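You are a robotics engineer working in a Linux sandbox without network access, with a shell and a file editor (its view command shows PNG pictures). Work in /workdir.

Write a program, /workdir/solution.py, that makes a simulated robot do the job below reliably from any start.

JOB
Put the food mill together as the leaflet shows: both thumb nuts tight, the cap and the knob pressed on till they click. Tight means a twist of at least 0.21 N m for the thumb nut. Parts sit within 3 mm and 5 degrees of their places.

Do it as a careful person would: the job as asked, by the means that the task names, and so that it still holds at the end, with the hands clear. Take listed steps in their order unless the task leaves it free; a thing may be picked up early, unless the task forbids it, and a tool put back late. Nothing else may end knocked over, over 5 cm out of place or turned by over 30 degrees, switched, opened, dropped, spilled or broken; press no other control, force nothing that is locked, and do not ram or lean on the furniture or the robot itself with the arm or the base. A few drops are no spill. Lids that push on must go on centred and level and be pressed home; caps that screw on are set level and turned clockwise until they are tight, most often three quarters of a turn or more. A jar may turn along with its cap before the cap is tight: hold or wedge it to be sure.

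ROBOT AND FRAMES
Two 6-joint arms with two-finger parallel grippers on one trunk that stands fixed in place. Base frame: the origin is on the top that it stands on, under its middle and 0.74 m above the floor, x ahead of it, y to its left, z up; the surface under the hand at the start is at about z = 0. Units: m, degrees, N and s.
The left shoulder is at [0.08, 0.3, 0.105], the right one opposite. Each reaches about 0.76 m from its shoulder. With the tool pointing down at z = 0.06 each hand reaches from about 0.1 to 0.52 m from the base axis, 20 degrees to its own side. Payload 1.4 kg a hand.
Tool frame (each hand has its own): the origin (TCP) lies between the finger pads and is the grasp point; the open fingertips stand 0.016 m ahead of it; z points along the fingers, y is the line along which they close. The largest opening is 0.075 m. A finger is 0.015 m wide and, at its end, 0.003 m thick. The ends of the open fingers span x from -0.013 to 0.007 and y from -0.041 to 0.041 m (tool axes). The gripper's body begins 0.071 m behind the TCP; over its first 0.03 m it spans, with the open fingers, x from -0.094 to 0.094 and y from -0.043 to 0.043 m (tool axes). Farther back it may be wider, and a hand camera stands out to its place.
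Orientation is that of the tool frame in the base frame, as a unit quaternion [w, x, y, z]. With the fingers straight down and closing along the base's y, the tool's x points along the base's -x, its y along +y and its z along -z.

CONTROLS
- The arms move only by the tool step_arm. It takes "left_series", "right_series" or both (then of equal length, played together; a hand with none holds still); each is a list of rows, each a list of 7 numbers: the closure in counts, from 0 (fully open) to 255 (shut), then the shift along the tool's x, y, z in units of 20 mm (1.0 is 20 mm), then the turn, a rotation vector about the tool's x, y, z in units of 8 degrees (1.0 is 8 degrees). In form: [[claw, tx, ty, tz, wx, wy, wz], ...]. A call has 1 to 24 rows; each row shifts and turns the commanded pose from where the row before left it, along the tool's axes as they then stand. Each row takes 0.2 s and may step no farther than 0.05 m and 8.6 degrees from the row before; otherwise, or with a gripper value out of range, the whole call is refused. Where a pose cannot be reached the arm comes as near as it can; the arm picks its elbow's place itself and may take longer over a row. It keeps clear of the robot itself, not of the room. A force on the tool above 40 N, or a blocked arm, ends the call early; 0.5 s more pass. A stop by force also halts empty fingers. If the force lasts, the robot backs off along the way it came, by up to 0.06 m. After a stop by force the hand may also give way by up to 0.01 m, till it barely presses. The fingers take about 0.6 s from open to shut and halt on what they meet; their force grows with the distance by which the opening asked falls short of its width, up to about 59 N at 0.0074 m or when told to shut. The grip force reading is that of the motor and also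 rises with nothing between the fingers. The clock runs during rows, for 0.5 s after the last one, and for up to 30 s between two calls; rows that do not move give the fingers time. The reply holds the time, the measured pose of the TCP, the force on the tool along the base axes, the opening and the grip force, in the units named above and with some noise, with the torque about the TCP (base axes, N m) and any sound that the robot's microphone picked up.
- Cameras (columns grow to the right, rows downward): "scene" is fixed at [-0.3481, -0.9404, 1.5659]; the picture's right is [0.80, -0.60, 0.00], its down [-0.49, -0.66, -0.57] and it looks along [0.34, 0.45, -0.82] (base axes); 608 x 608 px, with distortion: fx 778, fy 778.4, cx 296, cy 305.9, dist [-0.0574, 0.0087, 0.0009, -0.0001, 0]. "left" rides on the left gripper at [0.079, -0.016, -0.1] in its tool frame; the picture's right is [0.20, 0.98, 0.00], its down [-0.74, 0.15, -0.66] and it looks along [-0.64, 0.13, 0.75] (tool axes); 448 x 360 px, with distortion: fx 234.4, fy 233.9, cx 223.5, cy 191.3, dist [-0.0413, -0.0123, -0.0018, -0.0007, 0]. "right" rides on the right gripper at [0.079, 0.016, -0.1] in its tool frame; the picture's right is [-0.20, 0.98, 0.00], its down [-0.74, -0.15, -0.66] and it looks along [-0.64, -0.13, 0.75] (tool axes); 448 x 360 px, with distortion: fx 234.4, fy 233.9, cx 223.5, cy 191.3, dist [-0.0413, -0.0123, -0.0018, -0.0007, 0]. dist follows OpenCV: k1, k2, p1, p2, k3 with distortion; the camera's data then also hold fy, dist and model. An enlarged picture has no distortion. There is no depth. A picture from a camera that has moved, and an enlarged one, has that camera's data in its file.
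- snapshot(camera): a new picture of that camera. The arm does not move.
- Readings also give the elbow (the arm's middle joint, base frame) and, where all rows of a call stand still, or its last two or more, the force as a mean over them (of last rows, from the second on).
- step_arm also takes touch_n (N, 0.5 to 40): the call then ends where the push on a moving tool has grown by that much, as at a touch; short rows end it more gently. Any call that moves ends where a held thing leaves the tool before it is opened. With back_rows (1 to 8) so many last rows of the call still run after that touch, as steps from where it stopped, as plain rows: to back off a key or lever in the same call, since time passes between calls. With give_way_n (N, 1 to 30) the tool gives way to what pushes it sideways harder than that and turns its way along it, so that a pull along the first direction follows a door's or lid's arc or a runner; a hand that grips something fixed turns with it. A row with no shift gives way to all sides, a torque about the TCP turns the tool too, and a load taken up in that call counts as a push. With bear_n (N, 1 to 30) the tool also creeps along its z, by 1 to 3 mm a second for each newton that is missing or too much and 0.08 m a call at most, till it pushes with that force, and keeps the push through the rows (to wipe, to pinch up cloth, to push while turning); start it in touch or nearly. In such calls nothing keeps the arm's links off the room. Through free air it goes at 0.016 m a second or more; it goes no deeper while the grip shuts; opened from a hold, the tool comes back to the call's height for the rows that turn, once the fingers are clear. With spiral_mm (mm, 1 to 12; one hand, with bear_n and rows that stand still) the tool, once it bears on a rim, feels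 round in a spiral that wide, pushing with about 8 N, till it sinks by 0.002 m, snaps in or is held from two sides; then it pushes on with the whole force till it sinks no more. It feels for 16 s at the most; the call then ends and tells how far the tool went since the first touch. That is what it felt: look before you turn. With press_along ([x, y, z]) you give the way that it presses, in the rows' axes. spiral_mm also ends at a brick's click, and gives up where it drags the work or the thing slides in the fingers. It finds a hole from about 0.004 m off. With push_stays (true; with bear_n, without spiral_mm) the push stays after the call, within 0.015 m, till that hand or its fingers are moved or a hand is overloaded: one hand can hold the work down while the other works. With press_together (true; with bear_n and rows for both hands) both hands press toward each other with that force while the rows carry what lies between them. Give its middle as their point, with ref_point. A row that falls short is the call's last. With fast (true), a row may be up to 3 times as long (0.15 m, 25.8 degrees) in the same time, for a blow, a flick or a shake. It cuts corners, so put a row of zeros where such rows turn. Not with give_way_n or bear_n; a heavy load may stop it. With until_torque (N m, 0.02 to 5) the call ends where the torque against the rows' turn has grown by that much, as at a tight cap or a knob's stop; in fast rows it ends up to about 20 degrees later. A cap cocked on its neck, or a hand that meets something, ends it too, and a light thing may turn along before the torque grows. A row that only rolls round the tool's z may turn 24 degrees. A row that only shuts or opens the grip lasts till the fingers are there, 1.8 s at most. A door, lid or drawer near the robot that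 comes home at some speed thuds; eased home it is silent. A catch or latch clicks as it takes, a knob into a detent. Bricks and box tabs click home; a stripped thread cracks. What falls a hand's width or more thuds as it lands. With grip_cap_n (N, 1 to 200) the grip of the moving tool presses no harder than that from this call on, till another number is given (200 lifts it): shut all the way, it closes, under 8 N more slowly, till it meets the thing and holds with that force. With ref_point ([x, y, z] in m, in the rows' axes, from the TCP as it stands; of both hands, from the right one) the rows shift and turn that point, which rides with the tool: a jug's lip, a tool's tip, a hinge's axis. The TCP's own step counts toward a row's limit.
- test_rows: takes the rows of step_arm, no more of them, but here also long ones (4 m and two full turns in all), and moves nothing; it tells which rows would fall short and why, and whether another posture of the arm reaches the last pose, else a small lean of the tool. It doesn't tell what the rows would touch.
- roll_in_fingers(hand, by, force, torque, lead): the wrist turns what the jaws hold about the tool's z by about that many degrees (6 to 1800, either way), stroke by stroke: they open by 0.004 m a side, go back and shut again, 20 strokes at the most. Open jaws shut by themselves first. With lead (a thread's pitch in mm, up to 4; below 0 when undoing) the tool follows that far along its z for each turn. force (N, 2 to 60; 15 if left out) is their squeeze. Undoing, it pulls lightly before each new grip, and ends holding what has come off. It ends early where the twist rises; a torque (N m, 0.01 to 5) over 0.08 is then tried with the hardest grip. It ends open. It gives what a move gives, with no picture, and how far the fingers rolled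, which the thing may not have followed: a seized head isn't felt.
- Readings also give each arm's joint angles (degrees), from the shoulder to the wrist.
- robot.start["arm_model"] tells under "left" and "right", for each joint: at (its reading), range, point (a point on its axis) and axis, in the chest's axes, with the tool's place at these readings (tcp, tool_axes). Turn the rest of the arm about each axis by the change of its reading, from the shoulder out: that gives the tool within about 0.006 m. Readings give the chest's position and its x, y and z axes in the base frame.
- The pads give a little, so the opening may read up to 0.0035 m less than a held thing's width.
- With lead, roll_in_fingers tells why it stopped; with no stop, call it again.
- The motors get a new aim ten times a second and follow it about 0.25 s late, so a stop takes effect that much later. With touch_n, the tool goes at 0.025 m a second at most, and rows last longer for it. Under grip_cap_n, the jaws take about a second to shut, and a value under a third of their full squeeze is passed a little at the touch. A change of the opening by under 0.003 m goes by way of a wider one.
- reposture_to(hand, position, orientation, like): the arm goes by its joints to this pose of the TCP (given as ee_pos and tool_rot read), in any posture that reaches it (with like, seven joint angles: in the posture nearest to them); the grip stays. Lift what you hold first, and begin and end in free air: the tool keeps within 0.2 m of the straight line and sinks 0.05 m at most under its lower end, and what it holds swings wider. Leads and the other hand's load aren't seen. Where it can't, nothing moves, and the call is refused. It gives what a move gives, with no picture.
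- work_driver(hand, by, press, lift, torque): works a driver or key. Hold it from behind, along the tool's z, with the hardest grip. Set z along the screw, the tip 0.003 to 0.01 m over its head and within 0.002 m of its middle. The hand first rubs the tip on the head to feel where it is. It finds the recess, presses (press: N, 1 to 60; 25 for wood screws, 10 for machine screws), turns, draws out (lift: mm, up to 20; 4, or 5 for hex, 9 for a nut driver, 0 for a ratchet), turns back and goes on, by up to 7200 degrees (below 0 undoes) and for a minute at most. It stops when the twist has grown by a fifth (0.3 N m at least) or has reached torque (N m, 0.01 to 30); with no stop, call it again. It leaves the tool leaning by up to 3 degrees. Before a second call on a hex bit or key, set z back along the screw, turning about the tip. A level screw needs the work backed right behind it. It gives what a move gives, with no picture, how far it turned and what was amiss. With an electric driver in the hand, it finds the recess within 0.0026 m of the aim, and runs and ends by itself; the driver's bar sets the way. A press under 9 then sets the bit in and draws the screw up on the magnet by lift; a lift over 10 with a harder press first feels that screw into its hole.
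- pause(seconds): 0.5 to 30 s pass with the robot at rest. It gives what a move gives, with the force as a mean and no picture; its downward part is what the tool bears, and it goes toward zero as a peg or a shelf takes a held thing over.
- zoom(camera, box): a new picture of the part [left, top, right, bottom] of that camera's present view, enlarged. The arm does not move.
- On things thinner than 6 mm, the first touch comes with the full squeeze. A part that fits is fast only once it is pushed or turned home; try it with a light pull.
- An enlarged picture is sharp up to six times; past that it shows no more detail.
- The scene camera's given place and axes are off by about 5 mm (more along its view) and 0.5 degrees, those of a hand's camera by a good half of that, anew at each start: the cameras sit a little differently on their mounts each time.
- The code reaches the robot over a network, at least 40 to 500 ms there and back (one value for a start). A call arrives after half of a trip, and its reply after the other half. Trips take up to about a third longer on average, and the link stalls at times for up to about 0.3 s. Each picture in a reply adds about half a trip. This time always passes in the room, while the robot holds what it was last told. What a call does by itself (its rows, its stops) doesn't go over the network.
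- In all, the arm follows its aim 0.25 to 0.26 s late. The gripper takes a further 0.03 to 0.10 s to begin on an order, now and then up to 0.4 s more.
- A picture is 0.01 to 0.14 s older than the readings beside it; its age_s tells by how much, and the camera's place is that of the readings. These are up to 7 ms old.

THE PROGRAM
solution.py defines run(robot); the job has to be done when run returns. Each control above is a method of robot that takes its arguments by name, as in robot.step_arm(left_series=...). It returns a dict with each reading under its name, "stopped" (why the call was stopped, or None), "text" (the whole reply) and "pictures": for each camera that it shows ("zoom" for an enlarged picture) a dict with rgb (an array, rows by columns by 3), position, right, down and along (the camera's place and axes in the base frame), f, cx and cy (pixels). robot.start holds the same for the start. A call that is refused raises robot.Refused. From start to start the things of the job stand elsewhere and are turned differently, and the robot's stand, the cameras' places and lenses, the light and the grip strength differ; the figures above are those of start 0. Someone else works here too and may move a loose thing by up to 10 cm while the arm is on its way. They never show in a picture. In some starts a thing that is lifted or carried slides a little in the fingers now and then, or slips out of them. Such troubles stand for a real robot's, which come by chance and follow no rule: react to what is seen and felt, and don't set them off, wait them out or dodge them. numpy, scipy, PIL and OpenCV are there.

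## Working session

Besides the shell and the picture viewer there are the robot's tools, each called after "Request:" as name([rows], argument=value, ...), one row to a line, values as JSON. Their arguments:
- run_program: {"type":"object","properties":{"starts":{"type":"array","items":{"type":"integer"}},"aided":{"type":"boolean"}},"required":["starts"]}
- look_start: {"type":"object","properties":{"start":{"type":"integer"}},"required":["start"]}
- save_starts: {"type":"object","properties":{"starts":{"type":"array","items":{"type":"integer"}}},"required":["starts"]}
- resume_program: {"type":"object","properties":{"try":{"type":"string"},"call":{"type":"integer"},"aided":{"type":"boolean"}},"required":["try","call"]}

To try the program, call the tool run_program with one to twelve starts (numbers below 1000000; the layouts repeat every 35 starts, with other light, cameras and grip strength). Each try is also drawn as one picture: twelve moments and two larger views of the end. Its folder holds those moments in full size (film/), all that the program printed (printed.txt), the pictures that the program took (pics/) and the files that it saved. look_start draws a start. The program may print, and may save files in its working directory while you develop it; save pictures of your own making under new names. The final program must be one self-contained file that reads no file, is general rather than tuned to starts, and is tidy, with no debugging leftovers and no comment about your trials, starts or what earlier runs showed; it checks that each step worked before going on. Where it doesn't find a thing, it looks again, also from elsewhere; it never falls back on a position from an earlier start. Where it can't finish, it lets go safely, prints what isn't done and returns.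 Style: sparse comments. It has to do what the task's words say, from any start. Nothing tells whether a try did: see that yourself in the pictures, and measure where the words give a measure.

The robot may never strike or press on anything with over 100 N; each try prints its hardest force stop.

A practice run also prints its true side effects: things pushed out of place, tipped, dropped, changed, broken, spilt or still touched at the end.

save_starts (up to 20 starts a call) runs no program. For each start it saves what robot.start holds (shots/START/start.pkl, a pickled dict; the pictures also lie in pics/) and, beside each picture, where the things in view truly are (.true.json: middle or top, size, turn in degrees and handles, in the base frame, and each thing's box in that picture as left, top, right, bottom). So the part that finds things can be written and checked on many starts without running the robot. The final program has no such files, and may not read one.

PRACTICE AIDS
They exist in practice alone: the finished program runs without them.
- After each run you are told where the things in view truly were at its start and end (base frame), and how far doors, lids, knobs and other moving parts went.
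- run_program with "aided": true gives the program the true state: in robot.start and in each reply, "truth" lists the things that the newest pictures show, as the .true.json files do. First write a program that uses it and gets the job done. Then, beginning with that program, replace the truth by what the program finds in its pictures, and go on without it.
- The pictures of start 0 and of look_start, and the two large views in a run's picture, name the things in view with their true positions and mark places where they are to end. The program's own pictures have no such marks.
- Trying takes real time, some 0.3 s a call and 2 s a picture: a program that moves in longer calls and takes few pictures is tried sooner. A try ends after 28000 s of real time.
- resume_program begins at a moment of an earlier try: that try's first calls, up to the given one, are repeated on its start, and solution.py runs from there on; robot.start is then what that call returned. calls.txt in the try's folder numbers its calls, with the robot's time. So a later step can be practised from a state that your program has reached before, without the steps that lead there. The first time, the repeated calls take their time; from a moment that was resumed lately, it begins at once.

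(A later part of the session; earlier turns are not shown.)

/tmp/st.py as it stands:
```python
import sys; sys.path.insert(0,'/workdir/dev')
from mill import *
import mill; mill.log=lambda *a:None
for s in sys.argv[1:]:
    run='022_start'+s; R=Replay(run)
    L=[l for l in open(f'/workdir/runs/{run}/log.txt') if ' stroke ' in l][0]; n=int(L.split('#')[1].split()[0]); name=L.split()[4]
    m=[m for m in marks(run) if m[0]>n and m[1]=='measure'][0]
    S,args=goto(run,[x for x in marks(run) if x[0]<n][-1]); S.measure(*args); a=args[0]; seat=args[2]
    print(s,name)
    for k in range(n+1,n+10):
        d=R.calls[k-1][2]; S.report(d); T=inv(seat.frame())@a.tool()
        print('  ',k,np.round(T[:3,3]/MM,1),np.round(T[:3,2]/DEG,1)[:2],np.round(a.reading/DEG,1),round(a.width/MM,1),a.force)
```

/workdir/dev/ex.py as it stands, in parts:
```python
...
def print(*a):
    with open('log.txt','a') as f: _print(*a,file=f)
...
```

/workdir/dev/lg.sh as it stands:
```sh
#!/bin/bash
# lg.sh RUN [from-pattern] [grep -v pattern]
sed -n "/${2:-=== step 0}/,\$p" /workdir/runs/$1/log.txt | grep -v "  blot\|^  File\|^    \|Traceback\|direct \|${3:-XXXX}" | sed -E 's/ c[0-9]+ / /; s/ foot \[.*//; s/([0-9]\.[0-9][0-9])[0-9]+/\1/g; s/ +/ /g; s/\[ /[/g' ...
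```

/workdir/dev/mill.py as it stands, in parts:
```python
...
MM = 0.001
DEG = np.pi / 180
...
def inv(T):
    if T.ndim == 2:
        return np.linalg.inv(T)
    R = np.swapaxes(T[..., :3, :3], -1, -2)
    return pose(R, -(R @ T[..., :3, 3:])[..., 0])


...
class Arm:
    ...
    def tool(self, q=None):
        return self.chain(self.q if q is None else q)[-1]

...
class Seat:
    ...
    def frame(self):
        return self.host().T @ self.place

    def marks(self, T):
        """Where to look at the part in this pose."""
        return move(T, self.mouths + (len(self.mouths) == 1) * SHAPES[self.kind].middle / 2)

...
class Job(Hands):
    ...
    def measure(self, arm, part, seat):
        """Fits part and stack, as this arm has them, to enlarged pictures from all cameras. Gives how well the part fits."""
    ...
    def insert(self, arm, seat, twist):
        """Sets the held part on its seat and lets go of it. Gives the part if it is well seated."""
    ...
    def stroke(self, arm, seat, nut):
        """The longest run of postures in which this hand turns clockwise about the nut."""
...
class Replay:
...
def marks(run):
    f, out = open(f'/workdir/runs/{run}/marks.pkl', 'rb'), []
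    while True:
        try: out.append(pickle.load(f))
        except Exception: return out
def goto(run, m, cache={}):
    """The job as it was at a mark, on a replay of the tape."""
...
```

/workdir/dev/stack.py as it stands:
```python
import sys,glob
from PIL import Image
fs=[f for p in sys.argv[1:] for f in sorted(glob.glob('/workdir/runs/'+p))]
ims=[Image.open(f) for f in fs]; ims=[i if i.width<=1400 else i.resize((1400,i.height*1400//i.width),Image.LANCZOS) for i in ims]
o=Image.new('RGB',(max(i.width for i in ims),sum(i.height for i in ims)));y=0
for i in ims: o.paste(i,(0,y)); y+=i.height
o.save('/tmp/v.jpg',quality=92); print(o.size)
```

```bash
cd /workdir; cat src/85_hands.py
```

```text
# ---------------------------------------------------------------- picking up and putting down

STANDS = 0.01       # the height of the stands on which bridge and crank lie ready


def travel_time(arm, q):
    return abs((q - arm.q) * [1.5, 1, 1, 1, 1, 0.7]).max(-1)


Plan = namedtuple('Plan', 'cost arm start grip grasp goal final')


class Hands(Survey):
    """Takes parts up and puts them down."""

    def __init__(self, robot):
        super().__init__(robot)
        self.mounted, self.origin, self.last_seen, self.shunned = [], None, {}, []

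    def stack(self):
        return [self.foot] + self.mounted

    def on_stack(self, part):
        x, y, z = abs(move(inv(self.foot.T), part.middle))
        return x < 0.125 and y < 0.08 and z > FOOT_TOP * MM

    def close_ups(self, point, radius, count=2, slope=40):
        """Whole and enlarged views of a place, from so many sides."""
        wholes, zooms = [], []
        for arm in sorted(self.arms, key=lambda arm: abs(norm((point - arm.base)[:2]) - 0.15)):
            if len(zooms) < count and arm not in self.loads and self.park(self.other(arm)):
                space = self.space(arm)
                q, cameras = self.outlooks(arm, space, point, 0.15 + radius, 0.34 + radius, radius + 0.02)
                rays = cameras[:, :3, 3] - point
                costs = travel_time(arm, q) + 5 * norm(rays, axis=1) + 2 * abs(angle(rays, UP) - slope * DEG)
                for _ in range(min(len(q), count + 3)):
                    crowded = sum(6 * np.maximum(slope * DEG - angle(rays, v.T[:3, 3] - point), 0) for v in zooms)
                    k = (costs + crowded).argmin()
                    costs[k] += 100
                    if len(zooms) < count and self.go(arm, q[k], space):
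                        wholes.append(self.tint(self.snap(arm)))
                        zooms += [self.tint(view) for view in [self.zoom(arm, point, radius + 0.025)] if view]
        return wholes, zooms

    def register(self, views):
        """Shifts each camera till the mill is where it sees it."""
        for view in views:
            shifts = lattice(6 * MM, 0.75 * MM) @ view.T[:3, :3].T
            carry([view], inv(best_step(self.stack(), [view], self.standing(), shifts, MM)))

    def set_on_ground(self, part, views):
        """Depth is what the pictures tell least well; the ground under the part helps."""
        up, dots = UP * np.sign(part.T[2, 2]), part.mesh.dots(4 * MM)
        if angle(part.T[:3, 2], up) < 5 * DEG:
            carry([part], spin(np.cross(part.T[:3, 2], up), part.middle))
        P = move(part.T, dots)
        gaps = np.array([(P[:, 2] - edge(self.floor, np.ones((5, 5))).ravel()[cells(P)]).min() for edge in (cv2.dilate, cv2.erode)])
        gap = np.clip(0, *(gaps - STANDS * (part.kind in ('bridge', 'crank') and gaps[0] > 4 * MM)))
        ray = np.mean([unit(view.T[:3, 3] - part.middle) for view in views], axis=0)
        log('ground', gaps / MM) if abs(gap) > 3 * MM else None  # DEV
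        if abs(gap) < 7 * MM:
            carry([part], shift(-0.4 * gap * ray / ray[2]))

    def inspect(self, part, least=0.45):
        """Measures the part from close by. Gives whether it is there, and the pictures of its surroundings."""
        mark(self, 'inspect', part)  # DEV
        others, poses, lying = self.standing([part]), [part.T], not self.on_stack(part)
        wholes, views = self.close_ups(part.middle, part.mesh.radius, *((2, 40) if lying else (3, 30)))
        self.carve(wholes)
        if not views:
            return False, wholes
        for view in views:
            view.unknown = view.flags
        if lying:
            attitudes = np.vstack([way[3] for way in LOOKS[part.kind][1]])
            if part.mesh.radius > 0.04:
                attitudes = turn(2, degrees(-12, 13, 2)) @ pose(part.T[:3, :3], [0, 0, 0])
            poses += [T for _, T in self.guesses(part.kind, attitudes, move(part.T, part.mesh.heart)[:2], views)]
        else:
            self.register(views)
            poses.append(best_step([part], views, others, lattice(9 * MM, 1.5 * MM, np.arange(-6, 13, 2) * MM), 1.5 * MM, caution=0.3) @ part.T)
        found, likeness = self.recognise(part.kind, poses, views, others)
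        if 0.3 < likeness < 0.62 and part.kind in self.last_seen:
            rival, better = self.scan(part.kind, views, others, found.middle, part.mesh.radius / 2 + 0.01, 6)
            if better > max(likeness + 0.05, 0.55):
                found, likeness = rival, better
        log('inspect', part.kind, float(likeness), found.middle, (found.middle - part.middle) / MM, float(angle(found.T[:3, 2], UP) / DEG))  # DEV
        keep_fit(views, [found], others, 'inspect')  # DEV
        if likeness < least - 0.07 * (not lying):
            return False, wholes
        part.T = found.T
        if lying:
            self.set_on_ground(part, views)
        return True, wholes

    def look_around(self, kind, views, place):
        """Searches the ground for what is missing: near this place, or else everywhere."""
        spots = self.spots()
        spots = spots if place is None else spots[norm(spots[:, :2] - place[:2], axis=1) < 0.14]
        self.ceiling = 0.07
        try:
            for arm in self.arms:
                if len(spots) and norm(spots - arm.base, axis=1).min() < 0.35 and self.park(self.other(arm)):
                    views += self.tour(arm, spots, 9 if place is None else 4, [v.T for v in views])
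        finally:
            self.ceiling = 0.0
        self.take_stock(views, place)

    def look_closely(self, kind, views, place):
        """Searches all that stands around this place for a fallen part."""
        place = np.r_[place[:2], 0.07 if norm((place - self.foot.middle)[:2]) < 0.1 else 0.02]
        wholes, zooms = self.close_ups(place, 0.1, 5, 30)
        views += wholes
        self.register([view for view in zooms if Outline(view, self.foot, self.standing()).share > 0.2])
        if zooms:
            found, likeness = self.scan(kind, zooms, self.standing(), place, 0.135)
            self.parts += [found] * int(likeness > 0.4)

    def locate(self, kind, choose, least):
        """A loose part of this kind, freshly measured; None if it is nowhere to be found. choose ranks several."""
        views, done = [], 0
        for _ in range(12):
            spare = [b for b in self.parts if b.kind == kind and b not in self.mounted]
            if spare and (done > 2 or kind not in dict(self.missing()) or kind not in self.last_seen):
                part = min(spare, key=choose)
                there, wholes = self.inspect(part, least)
                if there:
                    return part
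                self.parts.remove(part)
                self.last_seen.setdefault(kind, part.middle)
                views += wholes
            place = self.last_seen.get(kind, self.foot.middle)
            nearby = [(self.look_around, place), (self.look_closely, self.foot.middle)]
            searches = nearby[::-1 if norm((place - self.foot.middle)[:2]) < 0.1 else 1] + [(self.look_around, None)]
            searches += [(self.look_closely, place), *nearby, (self.look_around, None)]
            if done == len(searches):
                break
            look, where = searches[done]
            mark(self, look.__name__, kind, where)  # DEV
            look(kind, views, where)
            done += 1
            log('searched', kind, look.__name__, len(views), self.missing())  # DEV
        return None

    def spaces(self, part):
        return [Space(self.heights([part]), arm, self.other(arm), self.other(arm).parked) for arm in self.arms]

    def resting_places(self, part, space):
        """Free places on level ground, by turns handy for one arm and for both."""
        points = part.mesh.points
        base = norm(points[points[:, 2] < 2 * MM, :2] - part.mesh.middle[:2], axis=1).max()
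        free = (space.heights < self.floor + MM) & ((self.unseen < self.floor + MM) | self.shadow([part]))
        room = sum(cv2.distanceTransform(np.uint8(free & (abs(self.floor - z) < MM)), cv2.DIST_L2, 5) * CELL
                   for z in (0, BOARD_TOP * MM))
        fits = np.argwhere(room[::5, ::5] > min(base, 0.05) + 0.014) * 5
        spots = np.c_[CORNER + CELL * fits, self.floor[tuple(fits.T)]]
        reach = np.array([norm(spots[:, :2] - arm.base[:2], axis=1) for arm in self.arms])
        costs = (0.5 * norm(spots - part.middle, axis=1) + (reach.min(0) < 0.17) - 4 * np.minimum(room[tuple(fits.T)] - base, 0.04)
                 + 0.2 * (abs(move(inv(self.foot.T), spots)[:, :2]) < [0.18, 0.13]).all(1))
        chosen = []
        for handiness in [abs(reach - 0.3).min(0), abs(reach - 0.3).sum(0), abs(reach - 0.3).sum(0)] * 4:
            if np.isfinite(costs).any():
                chosen.append(spots[(costs + handiness).argmin()])
                costs[norm(spots - chosen[-1], axis=1) < 0.06] = np.inf
        return chosen

    def drops(self, grip, spot, space):
        """Per yaw and tip: the pose in which to let go of a part at this place. Also the tips, and which poses are free."""
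        mesh, tips = SHAPES[grip.kind], np.outer(np.arange(0, RIGHTING[grip.kind] + 1, 9), [1, -1]).ravel()[1:]
        tips = tips if grip.kind in ('bowl', 'hopper') else np.r_[tips, 90, -90, 180]
        poses = shift(spot) @ each(ROUND, turn(grip.hinge, tips * DEG)) @ shift(-mesh.middle)
        poses = rise(spot[2] - move(poses, mesh.points)[..., 2].min(1)) @ poses
        return poses, np.tile(abs(tips), len(ROUND)), space.over(poses, mesh.dots(7 * MM), 6 * MM) > -MM

    def takes(self, part, grip, spaces):
        """Per arm, equivalent pose and grasp: the cost of taking the part. Grasps like those that failed cost more."""
        starts, bold = equivalents(part), spaces if self.squeeze is None else self.spaces(part)
        costs = np.array([rate(b, grip, starts, self.clearance(part), 12, b is not s and s) for b, s in zip(bold, spaces)])
        for arm, tool in self.shunned:
            apart = norm(rotvec(inv(tool) @ each(starts, grip.grasps)), axis=1).reshape(len(starts), -1)
            costs[self.arms.index(arm)] += 5 * np.maximum(1 - apart / (40 * DEG), 0)
        return costs + grip.costs

    def cheapest(self, part, grip, takes, gives, goals, final):
        total = takes.min(1) + gives.min(1)
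        a, n = np.unravel_index(total.argmin(), total.shape)
        start, goal = equivalents(part)[takes[a, :, n].argmin()], goals[gives[a, :, n].argmin()]
        return Plan(total[a, n] if final else 0.6 * total[a, n] + 5, self.arms[a], start, grip, grip.grasps[n], goal, final)

    def transfers(self, part, grip, spaces, gives):
        """Plans to set the part down where it can be gripped anew. gives: per arm and grasp, the cost of seating it."""
        main, takes, plans = GRIPS[part.kind], self.takes(part, grip, spaces), []
        usable = takes.min((0, 1)) < takes.min() + 12
        folds = (SYMMETRIES[part.kind][:, 2, 2] > 0).sum()
        for spot in self.resting_places(part, spaces[0]) if usable.any() else []:
            poses, tips, free = self.drops(grip, spot, spaces[0])
            onward = np.array([rate(space, main, poses[tips == 0]) for space in spaces]) + main.costs + gives[:, None]
            onward = np.tile(onward.min((0, 2)).reshape(folds, -1).min(0), folds).repeat(len(tips) // len(ROUND))
            extra = np.where(tips < 90, onward + tips / 6, 15 + tips / 6 + 20 * (part.T[2, 2] > -0.3))
            k = free & np.isfinite(extra)
            if k.any():
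                puts = np.array([rate(space, grip.only(usable), poses[k]) for space in spaces]) + extra[k, None]
                plans.append(self.cheapest(part, grip.only(usable), takes[..., usable], puts, poses[k], False))
                if plans[-1].cost < 0.6 * takes.min() + 12:
                    break
        return plans

    def plan(self, part, seat, scatter):
        """How to take the part, and whether it goes to its seat or first to a rest. Without a seat, it goes to a rest."""
        mark(self, 'plan', part, seat, scatter)  # DEV
        main, self.squeeze = GRIPS[part.kind], None
        spaces, gives, plans = self.spaces(part), np.tile(main.seat_costs, (2, 1, 1)), []
        takes = self.takes(part, main, spaces)
        if takes.min() > 8 or scatter > 1:
            self.squeeze = part.middle
            takes = self.takes(part, main, spaces)
        if seat:
            gives = gives + [rate(s, main, each(seat.frame(), seat.turns), seat.travel, seat.lean) for s in spaces]
            gives += seat.costs()[:, None] + scatter * rng.random(gives.shape)
            plans.append(self.cheapest(part, main, takes, gives, seat.turns, True))
            log('direct', part.kind, float(plans[0].cost), plans[0].arm.name, float(takes.min()), float(gives.min()))  # DEV
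        for grip in [main] + [grip for grip in MAKESHIFTS if grip.kind == part.kind]:
            if all(plan.cost > (12 if grip is main else 17) for plan in plans):
                plans += self.transfers(part, grip, spaces, gives.min(1))
        if not any(np.isfinite(plan.cost) for plan in plans):
            raise Trouble(f'there is no way to grasp the {part.kind}')
        plan = min(plans, key=lambda plan: plan.cost)
        log('plan', part.kind, float(plan.cost), plan.arm.name, plan.final, 'pitch', float(angle(plan.grasp[:3, 2], -UP) / DEG), plan.grip.costs is not main.costs, self.squeeze)  # DEV
        return plan

    def clearance(self, part):
        """How far the part has to be raised before it can be moved sideways."""
        if not self.on_stack(part):
            return 0.012
        P = move(part.T, part.mesh.dots(4 * MM))
        return max((cv2.dilate(stamp(self.floor, self.stack()), np.ones((9, 9))).ravel()[cells(P)] - P[:, 2]).max(), 0) + 0.012

    def follow(self, arm, tools, pivots=None, hinge=None, pace=0.3, **options):
        """Goes through these tool poses, leaning outward where the arm has to."""
        hinges = None if hinge is None else np.tile(hinge, (len(tools), 1))
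        q, _ = arm.lean(tools, tools[:, :3, 3] if pivots is None else pivots, 30, hinges)
        if np.isnan(q).any():
            raise Trouble('a pose is out of reach')
        return arm.glide(q, pace, **options)

    def back_off(self, arm, distance=0.045):
        back = -arm.tool()[:3, 2]
        for way in (back, unit(back + UP), UP):
            tools = shift(np.outer(np.linspace(0, distance, 6)[1:], way)) @ arm.tool()
            q, leans = arm.lean(tools, tools[:, :3, 3], 30)
            if np.isfinite(leans).all():
                return arm.glide(q, 0.4)
        raise Trouble(f'the {arm.name} hand cannot draw back')

    def lift(self, arm, height):
        self.follow(arm, rise(np.linspace(0, height, 9)[1:]) @ arm.tool(), pace=0.35)

    def opening(self, arm, part, tool):
        """As wide as there is room to open the fingers around the part."""
        space = self.space(arm, [part])
        for width in np.linspace(part.grip.opening, part.grip.narrow, 4):
            if space.over(rise(2 * MM)[None] @ tool, arm.hand(width).dots(9 * MM), 2 * MM)[0] > 0:
                break
        return width

    def take_away(self, part):
        """Notes that the ground is bare where the part lay, but for the stands that some lie on."""
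        under = self.shadow([part])
        self.unseen[under] = np.minimum(self.unseen, self.floor + STANDS * (part.kind in ('bridge', 'crank')))[under]
        self.parts.remove(part)

    def approach(self, arm, tool, what):
        """Brings the hand to a little behind this pose."""
        behind = tool @ rise(-0.045)
        q, lean = arm.lean(behind[None], behind[None, :3, 3], 22)
        if not np.isfinite(lean[0]) or not self.go(arm, q[0]):
            raise Trouble(f'there is no free way to the {what}')

    def own_view(self, arm, part):
        view = part.mesh.radius < 0.06 and self.zoom(arm, part.middle, part.mesh.radius + 0.02) or self.snap(arm)
        view.screens = []
        return view

    def pick(self, plan, part):
        arm, grasp, others = plan.arm, plan.grasp, self.standing([part])
        part.T, part.grip = plan.start, plan.grip
        self.shunned.append((arm, part.T @ grasp))
        self.park(self.other(arm))
        arm.grip(self.opening(arm, part, part.T @ grasp))
        self.approach(arm, part.T @ grasp, part.kind)
        view, before = self.tint(self.own_view(arm, part)), part.T
        carry([part], best_step([part], [view], others, lattice(7 * MM, MM), 1.3 * MM))
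        freedoms = [loose([part], part.middle, [2, 2, 0.3], [0.1, 0.1, 1.5]), depth_free(view, part.middle)]
        align([(view, part)], freedoms, (2.5, 1.2), others)
        likeness = self.likeness(part, [view], others)
        log('pregrasp', part.kind, float(likeness), (part.T - before)[:3, 3] / MM, freedoms[1].x / MM)  # DEV
        keep_fit([view], [part], others, 'pregrasp')  # DEV
        if likeness < 0.28:
            part.T = before
            raise Trouble(f'the {part.kind} is no longer where it was')
        tool = part.T @ grasp
        way = np.linspace(arm.q, arm.solve(tool), 4)[1:]
        if np.isnan(way).any() or self.space(arm).from_robot(way).min() < 0.045 and not arm.allows(way):
            raise Trouble(f'the arm cannot get at the {part.kind} this way')
        self.follow(arm, tool @ rise(-np.linspace(0.035, 0.008, 4)))
        arm.settle(tool @ rise(-0.008), sideways=1.5 * MM, height=3 * MM, tries=1)
        arm.settle(tool, sideways=MM, height=0.9 * MM, tries=3)
        log('at grasp', (arm.tool() - tool)[:3, 3] / MM, arm.force)  # DEV
        if norm((arm.tool() - tool)[:3, 3]) > 4 * MM:
            self.back_off(arm)
            raise Trouble(f'the fingers are blocked at the {part.kind}')
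        arm.grip(0, grip_cap_n=200)
        log('gripped', arm.width / MM, (arm.tool() - tool)[:3, 3] / MM)  # DEV
        if not part.grip.holds(arm.width):
            arm.grip(self.opening(arm, part, tool))
            self.back_off(arm)
            raise Trouble(f'the fingers missed the {part.kind}')
        height, self.origin = self.clearance(part), self.origin if self.on_stack(part) else part.T
        self.take_away(part)
        self.last_seen.pop(part.kind, None)
        # The jaws centre the part and square it; it can only be off in the plane of the pads.
        off = inv(arm.tool()) @ tool
        hold = shift(off[:3, 3] * [1, 0, 1]) @ turn(1, rotvec(off)[1]) @ inv(grasp)
        self.loads[arm] = Body(part.mesh, hold, part.kind, part.grip)
        self.lift(arm, height)
        if height < 0.03:
            self.back_off(arm, 0.025)
        self.check_hold(arm)

    def held(self, arm):
        load = self.loads[arm]
        return Body(load.mesh, arm.tool() @ load.T, load.kind, load.grip)

    def let_go(self, arm):
        """Opens the fingers and draws them back; gives the part."""
        part = self.held(arm)
        arm.relax()
        arm.grip(self.opening(arm, part, arm.tool()))
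        del self.loads[arm]
        self.parts.append(part)
        self.back_off(arm)
        return part

    def find_in_hand(self, arm, part, views, others):
        """Finds how the part has slid and tipped between the pads; gives the freedom that it has there."""
        if not part.grip.holds(arm.width):
            raise Slip(f'the {part.kind} has slipped out of the fingers')
        pivot, axes, thin = arm.tool()[:3, 3], arm.tool()[:3, :3], part.grip.width < 5 * MM
        tips = degrees(-27, 28, 3) if part.mesh.radius < 0.06 else degrees(-12, 12.1, 1)
        before, found = part.T, []

        def freedom():
            return loose([part], pivot, [2, 1 + thin, 2], [1 + 2 * thin, 3, 1 + 2 * thin], axes)

        for reach, step, wider, caution in ((8, 1, 1, 1), (28, 2, 1.6, 0.15)):
            part.T, shifts = before, lattice(reach * MM, step * MM, [-MM, 0, MM]) @ axes[:, [0, 2, 1]].T
            motions = np.array([spin(wider * tip * axes[:, 1], pivot) for tip in tips])
            carry([part], best_step([part], views, others, shifts, (0.6 + 0.7 * step) * MM, motions, caution))
            find_spin(part, views, 24 * (part.kind == 'paddle' or part.kind == 'hopper' and len(views) > 1))
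            fit = agreement(align([(view, part) for view in views], [freedom()], (3, 1.5), others, count=100))
            found.append((fit - 0.08 * bool(found), part.T))
            if fit > 0.7:
                break
        log('  held', [round(f, 2) for f, _ in found]) if len(found) > 1 else None  # DEV
        part.T = max(found, key=lambda f: f[0])[1]
        return freedom()

    def check_hold(self, arm):
        mark(self, 'check_hold', arm)  # DEV
        part, others = self.held(arm), self.standing()
        if part.grip.askew and part.grip.holds(arm.width):
            return
        view, before = self.own_view(arm, part), part.T
        freedoms = [self.find_in_hand(arm, part, [view], others), depth_free(view, part.middle)]
        fit = agreement(align([(view, part)], freedoms, (1.8, 1), others, count=150))
        log('in hand', part.kind, float(fit), 'moved', (part.T - before)[:3, 3] / MM, rotvec(inv(arm.tool()) @ part.T @ inv(before) @ arm.tool()) / DEG, freedoms[1].x / MM)  # DEV
        keep_fit([view], [part], others, 'hand')  # DEV
        if fit > 0.35:
            self.loads[arm].T = inv(arm.tool()) @ part.T

    def put_down(self, arm, goal):
        load = self.loads[arm]
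        above = rise(0.03) @ goal @ inv(load.T)
        q, lean = arm.lean(above[None], above[None, :3, 3], 20)
        if not np.isfinite(lean[0]) or not self.go(arm, q[0]):
            raise Trouble(f'there is no free way to put the {load.kind} down')
        self.check_hold(arm)
        self.follow(arm, rise(np.linspace(0.02, 0.005, 3)) @ goal @ inv(load.T))
        arm.settle(goal @ inv(load.T), sideways=3 * MM, height=MM, tries=3)
        self.let_go(arm)

    def lay_aside(self, arm):
        """Puts the held part back where it lay, or else in a free place."""
        part, space, goals, costs = self.held(arm), self.space(arm), [self.origin[None]], [[0]]
        for rank, spot in enumerate(self.resting_places(part, space)):
            poses, tips, free = self.drops(part.grip, spot, space)
            goals, costs = goals + [poses[free]], costs + [1 + 10 * rank + tips[free]]
        goals = np.vstack(goals)[np.argsort(np.concatenate(costs))]
        q = arm.solve(goals @ inv(self.loads[arm].T))
        for goal in goals[space.clear(q, 2 * MM, under=-2 * MM)][:6]:
            try:
                return self.put_down(arm, goal)
            except Slip:
                raise
            except Trouble:
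                if arm not in self.loads:
                    return
        raise Trouble(f'there is no place to put the {part.kind} down')
```

```bash
cd /workdir; W=150 dev/lg.sh 022_start87 "=== step 8" "zzzz" | head -50; timeout 200 python /tmp/st.py 87 10 2>&1 | tail -24
```

```text
 864.6 #573 === step 8 nut
 881.6 #582 inspect nut 0.83 [0.11 -0.00 0.01] [-1.68 0.53 2.38] 1.49
 881.6 #582 ground [5.90 5.90]
 881.6 #582 plan nut 4.20 right True pitch 0.00 False None
 887.3 #586 pregrasp nut 0.76 [2.41 -2.91 -0.00] [1.81]
 894.2 #592 at grasp [-0.69 1.95 1.79] [0.2 -2. 6.5]
 895.4 #593 gripped 29.00 [-1.28 2.75 1.58]
 899.1 #596 in hand nut 0.98 moved [0.87 0.33 0.97] [0.78 0.03 0.05] [0.12]
 899.1 #597 stack [np.float64(0.89)] [-0.36 -0.24] -0.01
 907.2 #601 measure nut [1, 1] 0.76 0.72 moved [-0.00 0.62 -1.01] [0.36 -0.11 0.15] st [-0. 0.3 -0.9]
 909.8 #604 measure nut [1, 1] 0.76 0.71 moved [-0.08 -0.16 0.32] [-0.07 0.00 0.04] st [0.1 0.3 -1. ]
 914.6 #608 line up 3.08 [7.79] settled 0.82
 917.2 #609 slid 7.80 16.49 [-1. -1.4] [2.4 -0.1 9.9]
 923.6 #614 pecked 16.49 [-0. 0.6] [0.3 0.4 18.6]
 926.3 #615 slid 8.49 8.24 [-0.7 0.6] [4.2 0.9 5.4]
 926.3 #618 measure nut [1, 1, 1] 0.77 0.81 moved [-0.9 -0.24 0.78] [-0.49 1.18 -0.11] st [0.8 1.7 -1.2]
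 926.3 #618 reached 9.25
 931.4 #623 measure nut [1, 1, 1] 0.94 0.76 moved [-0.02 0.34 -0.43] [0.56 -0.22 -0.02] st [0.6 2.3 -1.4]
 931.4 #623 seated? nut 0.94 0.92 [8.80] 0.95
 931.4 #624 stack [np.float64(0.87)] [-0.11 0.08] 0.14
 940.2 #629 measure nut [1, 1] 0.96 0.87 moved [0.01 1.05 -1.02] [-0.38 -0.80 0.25] st [0.4 1.3 -1.3]
 940.2 #629 stroke right 33
 951.8 #634 TROUBLE the fingers missed the nut
 955.2 #637 stack [np.float64(0.86)] [0.97 0.17] -0.14
 961.7 #641 measure nut [1, 1] 0.90 0.80 moved [-0.39 -0.23 -0.65] [0.01 -0.05 4.27] st [-0.5 0. -0.7]
 961.7 #641 stroke right 33
 973.4 #646 TROUBLE the fingers missed the nut
 976.9 #649 stack [np.float64(0.87)] [0.06 -0.06] -0.08
 983.3 #653 measure nut [1, 1] 0.93 0.77 moved [1.22 -0.14 -0.50] [-0.41 0.05 -3.39] st [-0.5 -0. -0.5]
 983.3 #653 stroke right 33
 995.2 #658 TROUBLE the fingers missed the nut
 998.7 #661 stack [np.float64(0.86)] [0.01 -0.04] -0.01
1005.2 #665 measure nut [1, 1] 0.95 0.80 moved [1.26 -0.02 -0.68] [-0.55 0.15 -0.84] st [-0.5 0.3 -0.8]
1005.2 #665 stroke right 33
1017.3 #670 TROUBLE the fingers missed the nut
1020.8 #672 GAVE UP a thumb nut is not tight
1028.2 #674 END
87 right
   630 [-0.8 -1.9 20.9] [0.2 0.1] [35.8  3.6 94.7 82.4 -0.4 -1.3] 49.8 [1.9 1.9 2.9]
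   631 [-0.8 -1.9 20.9] [0.2 0.1] [35.8  3.6 94.7 82.4 -0.4 -1.3] 50.0 [1.8 1.8 3.9]
   632 [-1.3 -8.6 18.7] [ 0.1 -1.3] [  45.7  -10.5  108.2   83.9   -1.5 -111.2] 49.9 [0.1 1.  1.3]
   633 [ 0.9 -7.5 18.3] [ 0.2 -1.8] [  44.8  -10.2  108.    84.3   -1.8 -112.4] 49.9 [-4.6 -0.2 -2.8]
   634 [ -4.2 -13.2  16.4] [-1.5 -3.9] [  44.7  -10.1  108.    84.5   -4.5 -113. ] 21.5 [-5.6  3.5  3.8]
   635 [-2.4 -7.7 17.7] [-0.6 -2.3] [  44.7  -10.1  107.9   84.    -2.7 -113.1] 50.5 [-3.2  0.6 -1.5]
   636 [-4.2 -9.2 59.1] [-4.9  3.5] [  46.2  -14.8  102.8   86.6   -1.5 -111.6] 50.5 [-0.5 -0.3 -1.1]
   637 [-4.2 -9.2 59.1] [-4.9  3.5] [  46.2  -14.8  102.8   86.6   -1.5 -111.6] 50.5 [-0.5 -0.3 -1.1]
   638 [-4.3 -9.2 59.2] [-4.9  3.5] [  46.3  -14.7  102.8   86.6   -1.5 -111.5] 50.5 [ 1.1 -1.6 -0.8]
10 right
   539 [-0.3  0.2 23.1] [ 0.7 -0.3] [34.8  2.6 94.4 82.4 -2.8  2.8] 49.6 [2.2 0.7 0.6]
   540 [-0.2  0.1 23.2] [ 0.7 -0.2] [34.8  2.4 94.4 82.3 -2.8  2.8] 49.6 [2.4 0.  0.9]
   541 [-0.5  1.2 22.6] [ 0.  -0.2] [  44.   -11.6  107.1   83.2   -3.4 -107.9] 49.6 [0.1 1.8 0.5]
   542 [ 1.2 -0.1 22.9] [ 0.1 -0.2] [  43.9  -11.9  107.3   83.5   -3.4 -108.1] 28.9 [ 1.7  2.3 -0.1]
   543 [-0.2 -0.8 21.3] [ 0.6 -0.7] [ 24.2 -10.5 106.6  83.5  -2.8 111.8] 28.8 [ 1.5 -0.6  0.4]
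   544 [-0.  -1.2 22.1] [ 0.5 -0.4] [ 24.2 -10.9 106.7  83.5  -2.8 111.9] 49.6 [2.1 0.7 0.8]
   545 [-0.1  1.6 22.6] [ 0.2 -0.3] [  43.8  -11.4  106.9   83.4   -3.4 -108. ] 49.6 [ 0.6  0.8 -0.1]
   546 [-0.2  0.4 23.4] [-0.1  0.1] [  44.1  -11.9  107.2   83.2   -3.3 -107.9] 49.6 [1.  0.  1.6]
   547 [ 0.2 -0.4 23.4] [-0.3  0.2] [  44.1  -12.3  107.5   83.    -3.4 -107.7] 28.8 [1.2 0.7 0.8]
```

```bash
cd /workdir; cat > /tmp/st2.py <<'EOF'
import sys; sys.path.insert(0,'/workdir/dev')
from mill import *
import mill; mill.log=lambda *a:None
run='022_start87'; R=Replay(run)
n=629
S,args=goto(run,[x for x in marks(run) if x[0]<n][-1]); S.measure(*args); a=args[0]; seat=args[2]; nut=args[1]
path=S.stroke(a,seat,nut)
print('offset',a.offset/DEG, 'drift',a.drift/MM)
for q in path[[0,1,2,16,-1]]:
    T=inv(seat.frame())@a.tool(q); print(np.round((q-a.offset)/DEG,1), np.round(T[:3,3]/MM,1))
for k in range(630,636):
    name,kw,d=R.calls[k-1][:3]
    rows=kw.get('right_series'); print(k,name,{x:y for x,y in kw.items() if 'series' not in x}, None if rows is None else len(rows), d['stopped'])
    if k in(632,633): print(np.round(rows,2))
    t=d['text']; print('   ', [l for l in t.split('\n') if not l.startswith(('left_','right_','time','chest'))], d['right_joint angles'], d['right_moment'])
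EOF
timeout 200 python /tmp/st2.py 2>&1 | tail -50
```

```text
offset [-0.068  0.04  -0.691  0.028  0.7   -0.332] drift [-2.061  0.096  1.145]
[  44.5  -10.2  107.1   83.7   -0.7 -112.7] [ 0. -0. 23.]
[  44.9   -9.   106.2   83.5   -0.7 -104.7] [-0.  0. 23.]
[ 45.2  -7.8 105.1  83.3  -0.7 -96.9] [ 0. -0. 23.]
[35.3  3.8 94.  82.9 -0.7 -1.8] [ 0. -0. 23.]
[ 25.   -9.4 106.5  83.5  -0.6 107.9] [ 0. -0. 23.]
630 step_arm {} 10 None
    ["right joints allow a turn about the tool's z of: [120.0, -120.0]"] [35.8, 3.6, 0.0, 94.6, 82.5, 89.6, -1.3] [-0.06, 0.04, -0.01]
631 step_arm {} 2 None
    ["right joints allow a turn about the tool's z of: [120.0, -120.0]"] [35.8, 3.6, 0.0, 94.6, 82.5, 89.6, -1.3] [-0.08, 0.04, 0.0]
632 step_arm {'fast': True} 11 None
[[85.   -0.    0.12 -0.09 -0.04  0.02 -0.42]
 [85.    0.01  0.11 -0.09 -0.05 -0.   -1.12]
 [85.    0.18  0.02  0.16 -0.03  0.09 -1.93]
 [85.   -0.01 -0.02  0.02  0.01 -0.   -1.94]
 [85.    0.   -0.01  0.02  0.    0.   -1.94]
 [85.    0.02  0.02  0.02 -0.02  0.01 -1.94]
 [85.    0.01  0.02  0.02 -0.01  0.01 -1.94]
 [85.   -0.   -0.    0.02 -0.    0.   -1.94]
 [85.    0.12  0.03  0.01  0.   -0.   -1.08]
 [85.   -0.   -0.    0.    0.   -0.   -0.56]
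 [85.   -0.   -0.    0.    0.   -0.   -0.19]]
    ["right joints allow a turn about the tool's z of: [240.0, 0.0]"] [45.6, -10.5, 0.0, 108.2, 83.9, 88.5, -111.3] [-0.01, 0.02, -0.06]
633 step_arm {} 2 None
[[85.    0.23 -0.1  -0.06  0.02  0.07 -0.02]
 [85.    0.24 -0.1  -0.06  0.03  0.07 -0.02]]
    ["right joints allow a turn about the tool's z of: [250.0, 0.0]"] [44.8, -10.2, 0.0, 108.0, 84.3, 88.2, -112.4] [0.05, -0.03, -0.04]
634 step_arm {'grip_cap_n': 15} 2 None
    ["right joints allow a turn about the tool's z of: [250.0, 0.0]"] [44.6, -10.1, 0.0, 107.9, 84.6, 85.5, -113.1] [0.09, -0.16, 0.0]
635 step_arm {'grip_cap_n': 200} 2 None
    ["right joints allow a turn about the tool's z of: [250.0, 0.0]"] [44.7, -10.1, 0.0, 107.9, 84.0, 87.3, -113.1] [0.03, 0.03, -0.03]
```

```bash
cd /workdir; cat src/20_shapes.py | sed -n 50,138p; timeout 500 python /tmp/st.py 7 12 14 16 19 55 58 81 2>&1 | awk '/^[0-9]/{print; n=0; next} {n++; if(n==1||n==3||n==4||n==5) print}'
```

```text
        V = np.vstack([V, np.mean(rings[0], 0), np.mean(rings[-1], 0)])
        F += [np.c_[j, i, [m * n] * n], np.c_[(m - 1) * n + i, (m - 1) * n + j, [m * n + 1] * n]]
    return V, np.vstack(F)


def ring(r, z, n=32, x=0.0):
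    a, r = np.arange(n) * 2 * np.pi / n, r * (1 + np.pi ** 2 / (3 * n * n))
    return np.c_[x + r * np.cos(a), r * np.sin(a), [z] * n]


def lathe(*profile, n=32, x=0.0, hollow=False):
    return loft(*[ring(r, z, n, x) for r, z in profile], hollow=hollow)


def rect(x0, x1, y0, y1, z, r=0.0):
    corners = (x1 - r, y1 - r), (x0 + r, y1 - r), (x0 + r, y0 + r), (x1 - r, y0 + r)
    return np.array([[x + r * np.cos(a), y + r * np.sin(a), z] for k, (x, y) in enumerate(corners)
                     for a in (k + np.linspace(0, 1, 5 if r else 1)) * np.pi / 2])


def box(x0, x1, y0, y1, z0, z1, r=0.0):
    return loft(rect(x0, x1, y0, y1, z0, r), rect(x0, x1, y0, y1, z1, r))


def rod(a, b, r, n=10, ends=0.0):
    a, b = np.array(a, float), np.array(b, float)
    z = unit(b - a)
    x = unit(np.cross(z, [0.3, 0.5, 0.8]))
    V, F = lathe((r, -ends), (r, norm(b - a) + ends), n=n)
    return a + V @ np.array([x, np.cross(z, x), z]), F


def bore(r, z0, z1, x):
    return lathe((r, z0), (r + 0.3, (z0 + z1) / 2), (r, z1 + 0.01), n=16, x=x, hollow=True)


def blade(start):
    return loft(*[move(turn(2, (start + 120 * t) * DEG) @ rise(0.3 + 15.7 * t),
                       [[9, 0, 0], [9, 0, 3.2], [43, 0, 3.2], [43, 0, 0]]) for t in np.linspace(0, 1, 13)])


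def jaw(side, width, pad=False):
    """One finger in the tool's frame; pad: only the part whose edges show clearly."""
    levels = [(-61, -95, 5.4, 25.6), (-53, -95, 4.2, 24), (-42, -61, 3.1, 20.6)]
    if pad:
        levels = [(-60.8, -72, 5.4, 25.6), (-48, -62.7, 3.5, 23.1)]
    return loft(*[rect(x, 6.5, *sorted(side * (width / 2 + np.array([inner, outer]))), z)
                  for z, x, inner, outer in levels + [(-10.7, -29.1, 0.9, 7.6), (16, -5.9, 0, 2.8)]])


def gripper(width, side):
    """The whole hand at this opening (mm)."""
    span = max(width / 2 + 27, 46)
    return Mesh(jaw(1, width), jaw(-1, width), box(-95, 7, -span, span, -69, -61), box(-90, 4, -46, 46, -88, -69),
                rod((-44, 0, -88), (-44, 0, -150), 31), rod((-20, 0, -120), (80, -16 * side, -114), 7, 4),
                rod((79, -16 * side, -100), (95, -19 * side, -119), 16, 8))


ROD_X, ROD_TOP, BOARD_TOP, FOOT_TOP = 102, 153.2, 16, 28
FOOT_PLATE = box(-124.5, 124.5, -69.5, 69.5, BOARD_TOP, FOOT_TOP, 24)
FOOT_RING = lathe((52.5, FOOT_TOP), (50.5, 33), (48.5, 33), (46.5, FOOT_TOP), (47.5, 23), n=48, hollow=True)
RODS = [lathe((3.9, FOOT_TOP), (3.9, 151.5), (2.9, ROD_TOP), n=16, x=x) for x in (-ROD_X, ROD_X)]
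BOARD = Mesh(box(-408, 408, -88, 218, 0, BOARD_TOP))
FOOT = Mesh(FOOT_PLATE, FOOT_RING, *RODS)
LOBES = 14.4 + 0.52 * np.cos(np.arange(48) * np.pi / 2)
EARS = box(81, 117, -15, 15, 56, 59), box(-117, -81, -15, 15, 56, 59), bore(5, 56, 59, ROD_X), bore(5, 56, 59, -ROD_X)

SHAPES = {
    'tube': Mesh(lathe((4.55, 0), (10.86, 0), (10.86, 95), (4.55, 95), hollow=True)),
    'bowl': Mesh(lathe((41.6, 0), (55.9, 12), (62.4, 26), (69.9, 44.7), (68.6, 46), (59.4, 26), (52.9, 13),
                       (42.3, 4), n=48)),
    'hopper': Mesh(lathe((41.9, 0), (49.8, 0), (49.8, 10.6), (81.2, 58.9), (78.5, 59), (48, 10.6), (48, 3.3),
                         (41.9, 3.3), n=48, hollow=True), *EARS),
    'sieve': Mesh(lathe((47, 0), (47, 2.7), n=48), lathe((6.1, 2.7), (6.1, 19.7), (4.2, 23.5), n=16)),
    'paddle': Mesh(lathe((11.9, 0), (11.9, 24.5), (10.9, 25.5), n=24), lathe((6.4, 25.5), (6.4, 64.2), (5.6, 65), n=20),
                   box(-4, 4, -4, 4, 65, 76.2), lathe((2.9, 76.2), (2.9, 86.3), (1.8, 87.4), n=16), blade(0), blade(180)),
    'bush': Mesh(lathe((7.2, 0), (11.9, 0), (11.9, 27), (7.2, 27), hollow=True)),
    'bridge': Mesh(box(-117, 117, -13.85, 13.85, 0, 10),
                   bore(4.7, 0, 10, ROD_X), bore(4.7, 0, 10, -ROD_X), bore(7.75, 0, 10, 0)),
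    'nut': Mesh(loft(ring(4.3, 0, 48), ring(9.56, 0, 48), ring(9.56, 5, 48), ring(LOBES, 5, 48), ring(LOBES, 17, 48),
                     ring(4.3, 18, 48), hollow=True)),
    'crank': Mesh(loft(rect(-4.93, 4.93, -4.93, 4.93, 0, 0.05), rect(-12, 72.3, -12.1, 12.1, 0, 6),
                       rect(-12, 72.3, -12.1, 12.1, 10.9, 6), rect(-4.93, 4.93, -4.93, 4.93, 10.9, 0.05), hollow=True),
                  lathe((4.46, 10.9), (4.46, 29.8), (3.2, 31), n=16, x=62.4)),
    'knob': Mesh(lathe((4.5, 15), (4.5, 0), (10.9, 0), (10.9, 7), (14.4, 16), (14.9, 22), (14.9, 34), (13.7, 38.5),
                       (10.8, 41), (6, 42))),
    'cap': Mesh(lathe((3.25, 9), (3.25, 0), (10.9, 0), (10.9, 13), (10.5, 15), (9.3, 16.4), (7, 17))),
}
TRIMS = {'hopper': Mesh(*EARS), 'paddle': Mesh(blade(0), blade(180)), 'crank': SHAPES['crank']}     # what shows a spin
7 right
   560 [ 0.2  0.8 22.1] [ 0.3 -0.3] [37.2 -0.5 96.5 79.8 -2.3 -0. ] 50.3 [0.7 2.4 1.6]
   562 [ 0.8  0.6 22.5] [ 0.2 -0.2] [  47.5  -14.2  108.1   81.7   -2.5 -109.6] 50.3 [1.3 1.5 0.5]
   563 [-0.9  1.6 22.7] [-0.5 -0.2] [  47.3  -14.3  108.1   81.3   -2.9 -110. ] 28.9 [2.  1.3 0.9]
   564 [-0.5  1.6 21.8] [0.3 0.1] [ 26.5 -13.8 108.   81.2  -2.  108.8] 29.1 [1.4 1.8 1.9]
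12 left
   594 [-1.2 -0.9 24.3] [4.8 3.5] [-51.5  17.1  75.5  81.7   2.5   3.1] 49.7 [ 2.6 -3.   1.4]
   596 [ 0.4 -1.1 20.4] [-2.8  4.8] [-47.3  14.9  79.3  85.   -3.2 -67.4] 49.7 [ 0.8 -1.4 -0.8]
   597 [-0.2 -0.6 23.7] [-2.5  5.6] [-47.3  14.1  79.4  84.8  -3.5 -67.8] 49.7 [ 2.6 -3.2  1.7]
   598 [-0.4 -0.6 23.4] [-2.2  5.7] [-47.2  13.8  79.9  84.3  -3.4 -67.8] 29.4 [-0.7 -1.2 -0.6]
14 right
   635 [-0.6  0.2 24.6] [0.3 0. ] [36.3  2.5 93.7 82.4  0.1  3.4] 50.4 [1.  0.4 0.9]
   637 [-2.   1.7 22.7] [-0.1 -0.1] [  45.8  -11.   106.4   82.9   -0.3 -106.8] 50.4 [1.3 1.4 0.8]
   638 [-0.6  0.2 22.3] [-0.  0.] [  45.9  -11.5  106.9   82.9   -0.2 -106.9] 50.4 [0.9 1.4 1.5]
   639 [ 0.7 -1.4 22.7] [ 0.2 -0.1] [  46.   -11.8  107.    83.2   -0.1 -107.1] 29.2 [2.3 0.8 1.3]
16 right
   686 [-2.7 -0.3 21.3] [ 0.4 -0.5] [36.   3.5 93.9 82.7 -1.4 -2.1] 49.7 [-0.4  1.4  0.8]
   688 [-4.5 -1.7 20.9] [ 0.  -0.5] [  45.7  -10.4  106.8   83.3   -1.8 -112.3] 49.7 [-0.1  1.8  0.2]
   689 [ 0.4 -0.5 22.7] [ 0.1 -0.1] [  44.9  -11.1  107.1   83.6   -1.5 -113.1] 49.7 [1.5 0.8 0.4]
   690 [-0.7 -0.1 22.3] [-0.4  0.1] [  44.8  -11.4  107.4   83.1   -1.7 -113.6] 28.9 [0.5 1.8 0.5]
19 right
   529 [ 0.8 -0.3 21.6] [0.  0.2] [37.6  2.9 94.  81.6  2.  -1.9] 49.9 [0.8 1.6 1.3]
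   531 [ 0.6 -0.7 22.2] [-0.1  0.2] [  47.4  -10.8  106.5   82.7    1.9 -112. ] 49.9 [1.  1.4 0.8]
   532 [ 1.7 -2.  22.1] [-0.2  0.2] [  47.4  -11.3  106.9   82.7    1.8 -111.9] 29.2 [0.7 1.5 1.4]
   533 [ 3.1 -0.1 21.3] [0.7 0.4] [ 27.5 -10.6 106.5  82.7   2.7 108. ] 29.2 [ 2.5 -0.3  1.4]
55 right
   540 [ 0.5 -1.6 24.7] [ 0.5 -0.5] [36.3  1.8 94.5 82.1 -0.9  1.1] 50.2 [1.3 0.5 0.9]
   542 [-1.1 -1.1 24.4] [-0.4 -0.2] [  46.1  -12.3  107.    82.7   -1.5 -109.2] 50.2 [0.6 0.9 1.5]
   543 [ 0.5 -1.  22.7] [ 0.1 -0.3] [  46.   -12.3  107.4   82.7   -1.2 -109.7] 50.2 [1.7 1.5 1.2]
   544 [-0.3  0.3 22.4] [-0.3 -0.1] [  45.8  -12.3  107.5   82.3   -1.3 -109.9] 29.3 [-1.3  1.9  1.2]
58 right
   573 [ 0.4  1.1 22.3] [ 0.4 -0.4] [34.6  3.6 93.6 82.5 -0.2  2.9] 49.9 [3.5 1.8 1. ]
   575 [ 1.3  1.8 21.8] [ 0.2 -0.3] [  44.8  -10.3  106.7   83.    -0.4 -114. ] 49.9 [0.  2.  0.6]
   576 [ 1.4  1.1 23.3] [-0.2  0.1] [  44.9  -11.   106.9   82.8   -0.4 -113.9] 49.9 [2.2 1.1 1.6]
   577 [ 1.2  0.9 22.9] [-0.4  0.1] [  44.9  -11.1  107.1   82.7   -0.5 -113.9] 29.4 [0.4 0.9 1. ]
81 right
   613 [ 1.7 -1.4 24.1] [ 0.2 -0.1] [35.4  3.4 92.6 84.2  0.9 -0.7] 50.3 [ 0.4 -0.7  0.6]
   615 [ 0.9  0.1 22. ] [-0.3  0. ] [  44.4  -10.5  105.9   84.4    0.5 -111.4] 50.3 [0.9 2.2 0. ]
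   616 [ 0.6  0.6 21.8] [-0.6 -0.1] [  44.1  -10.5  106.    84.3    0.2 -112. ] 29.3 [-0.2  2.3  0.2]
   617 [-1.3  0.3 21.1] [-0.3 -0.1] [ 25.2  -9.3 105.4  84.1   0.5 108.6] 29.2 [3.5 3.8 0.6]
```

```bash
cd /workdir; ls runs/022_start87/fits | sed -n '1,400p' | awk -F_ '$1>=600' | head -30; python dev/stack.py '022_start87/fits/0629*' '022_start87/fits/0641*'
```

```text
0601_measure_nut.jpg
0604_measure_nut.jpg
0618_measure_nut.jpg
0623_measure_nut.jpg
0629_measure_nut.jpg
0641_measure_nut.jpg
0653_measure_nut.jpg
0665_measure_nut.jpg
(1344, 894)
```

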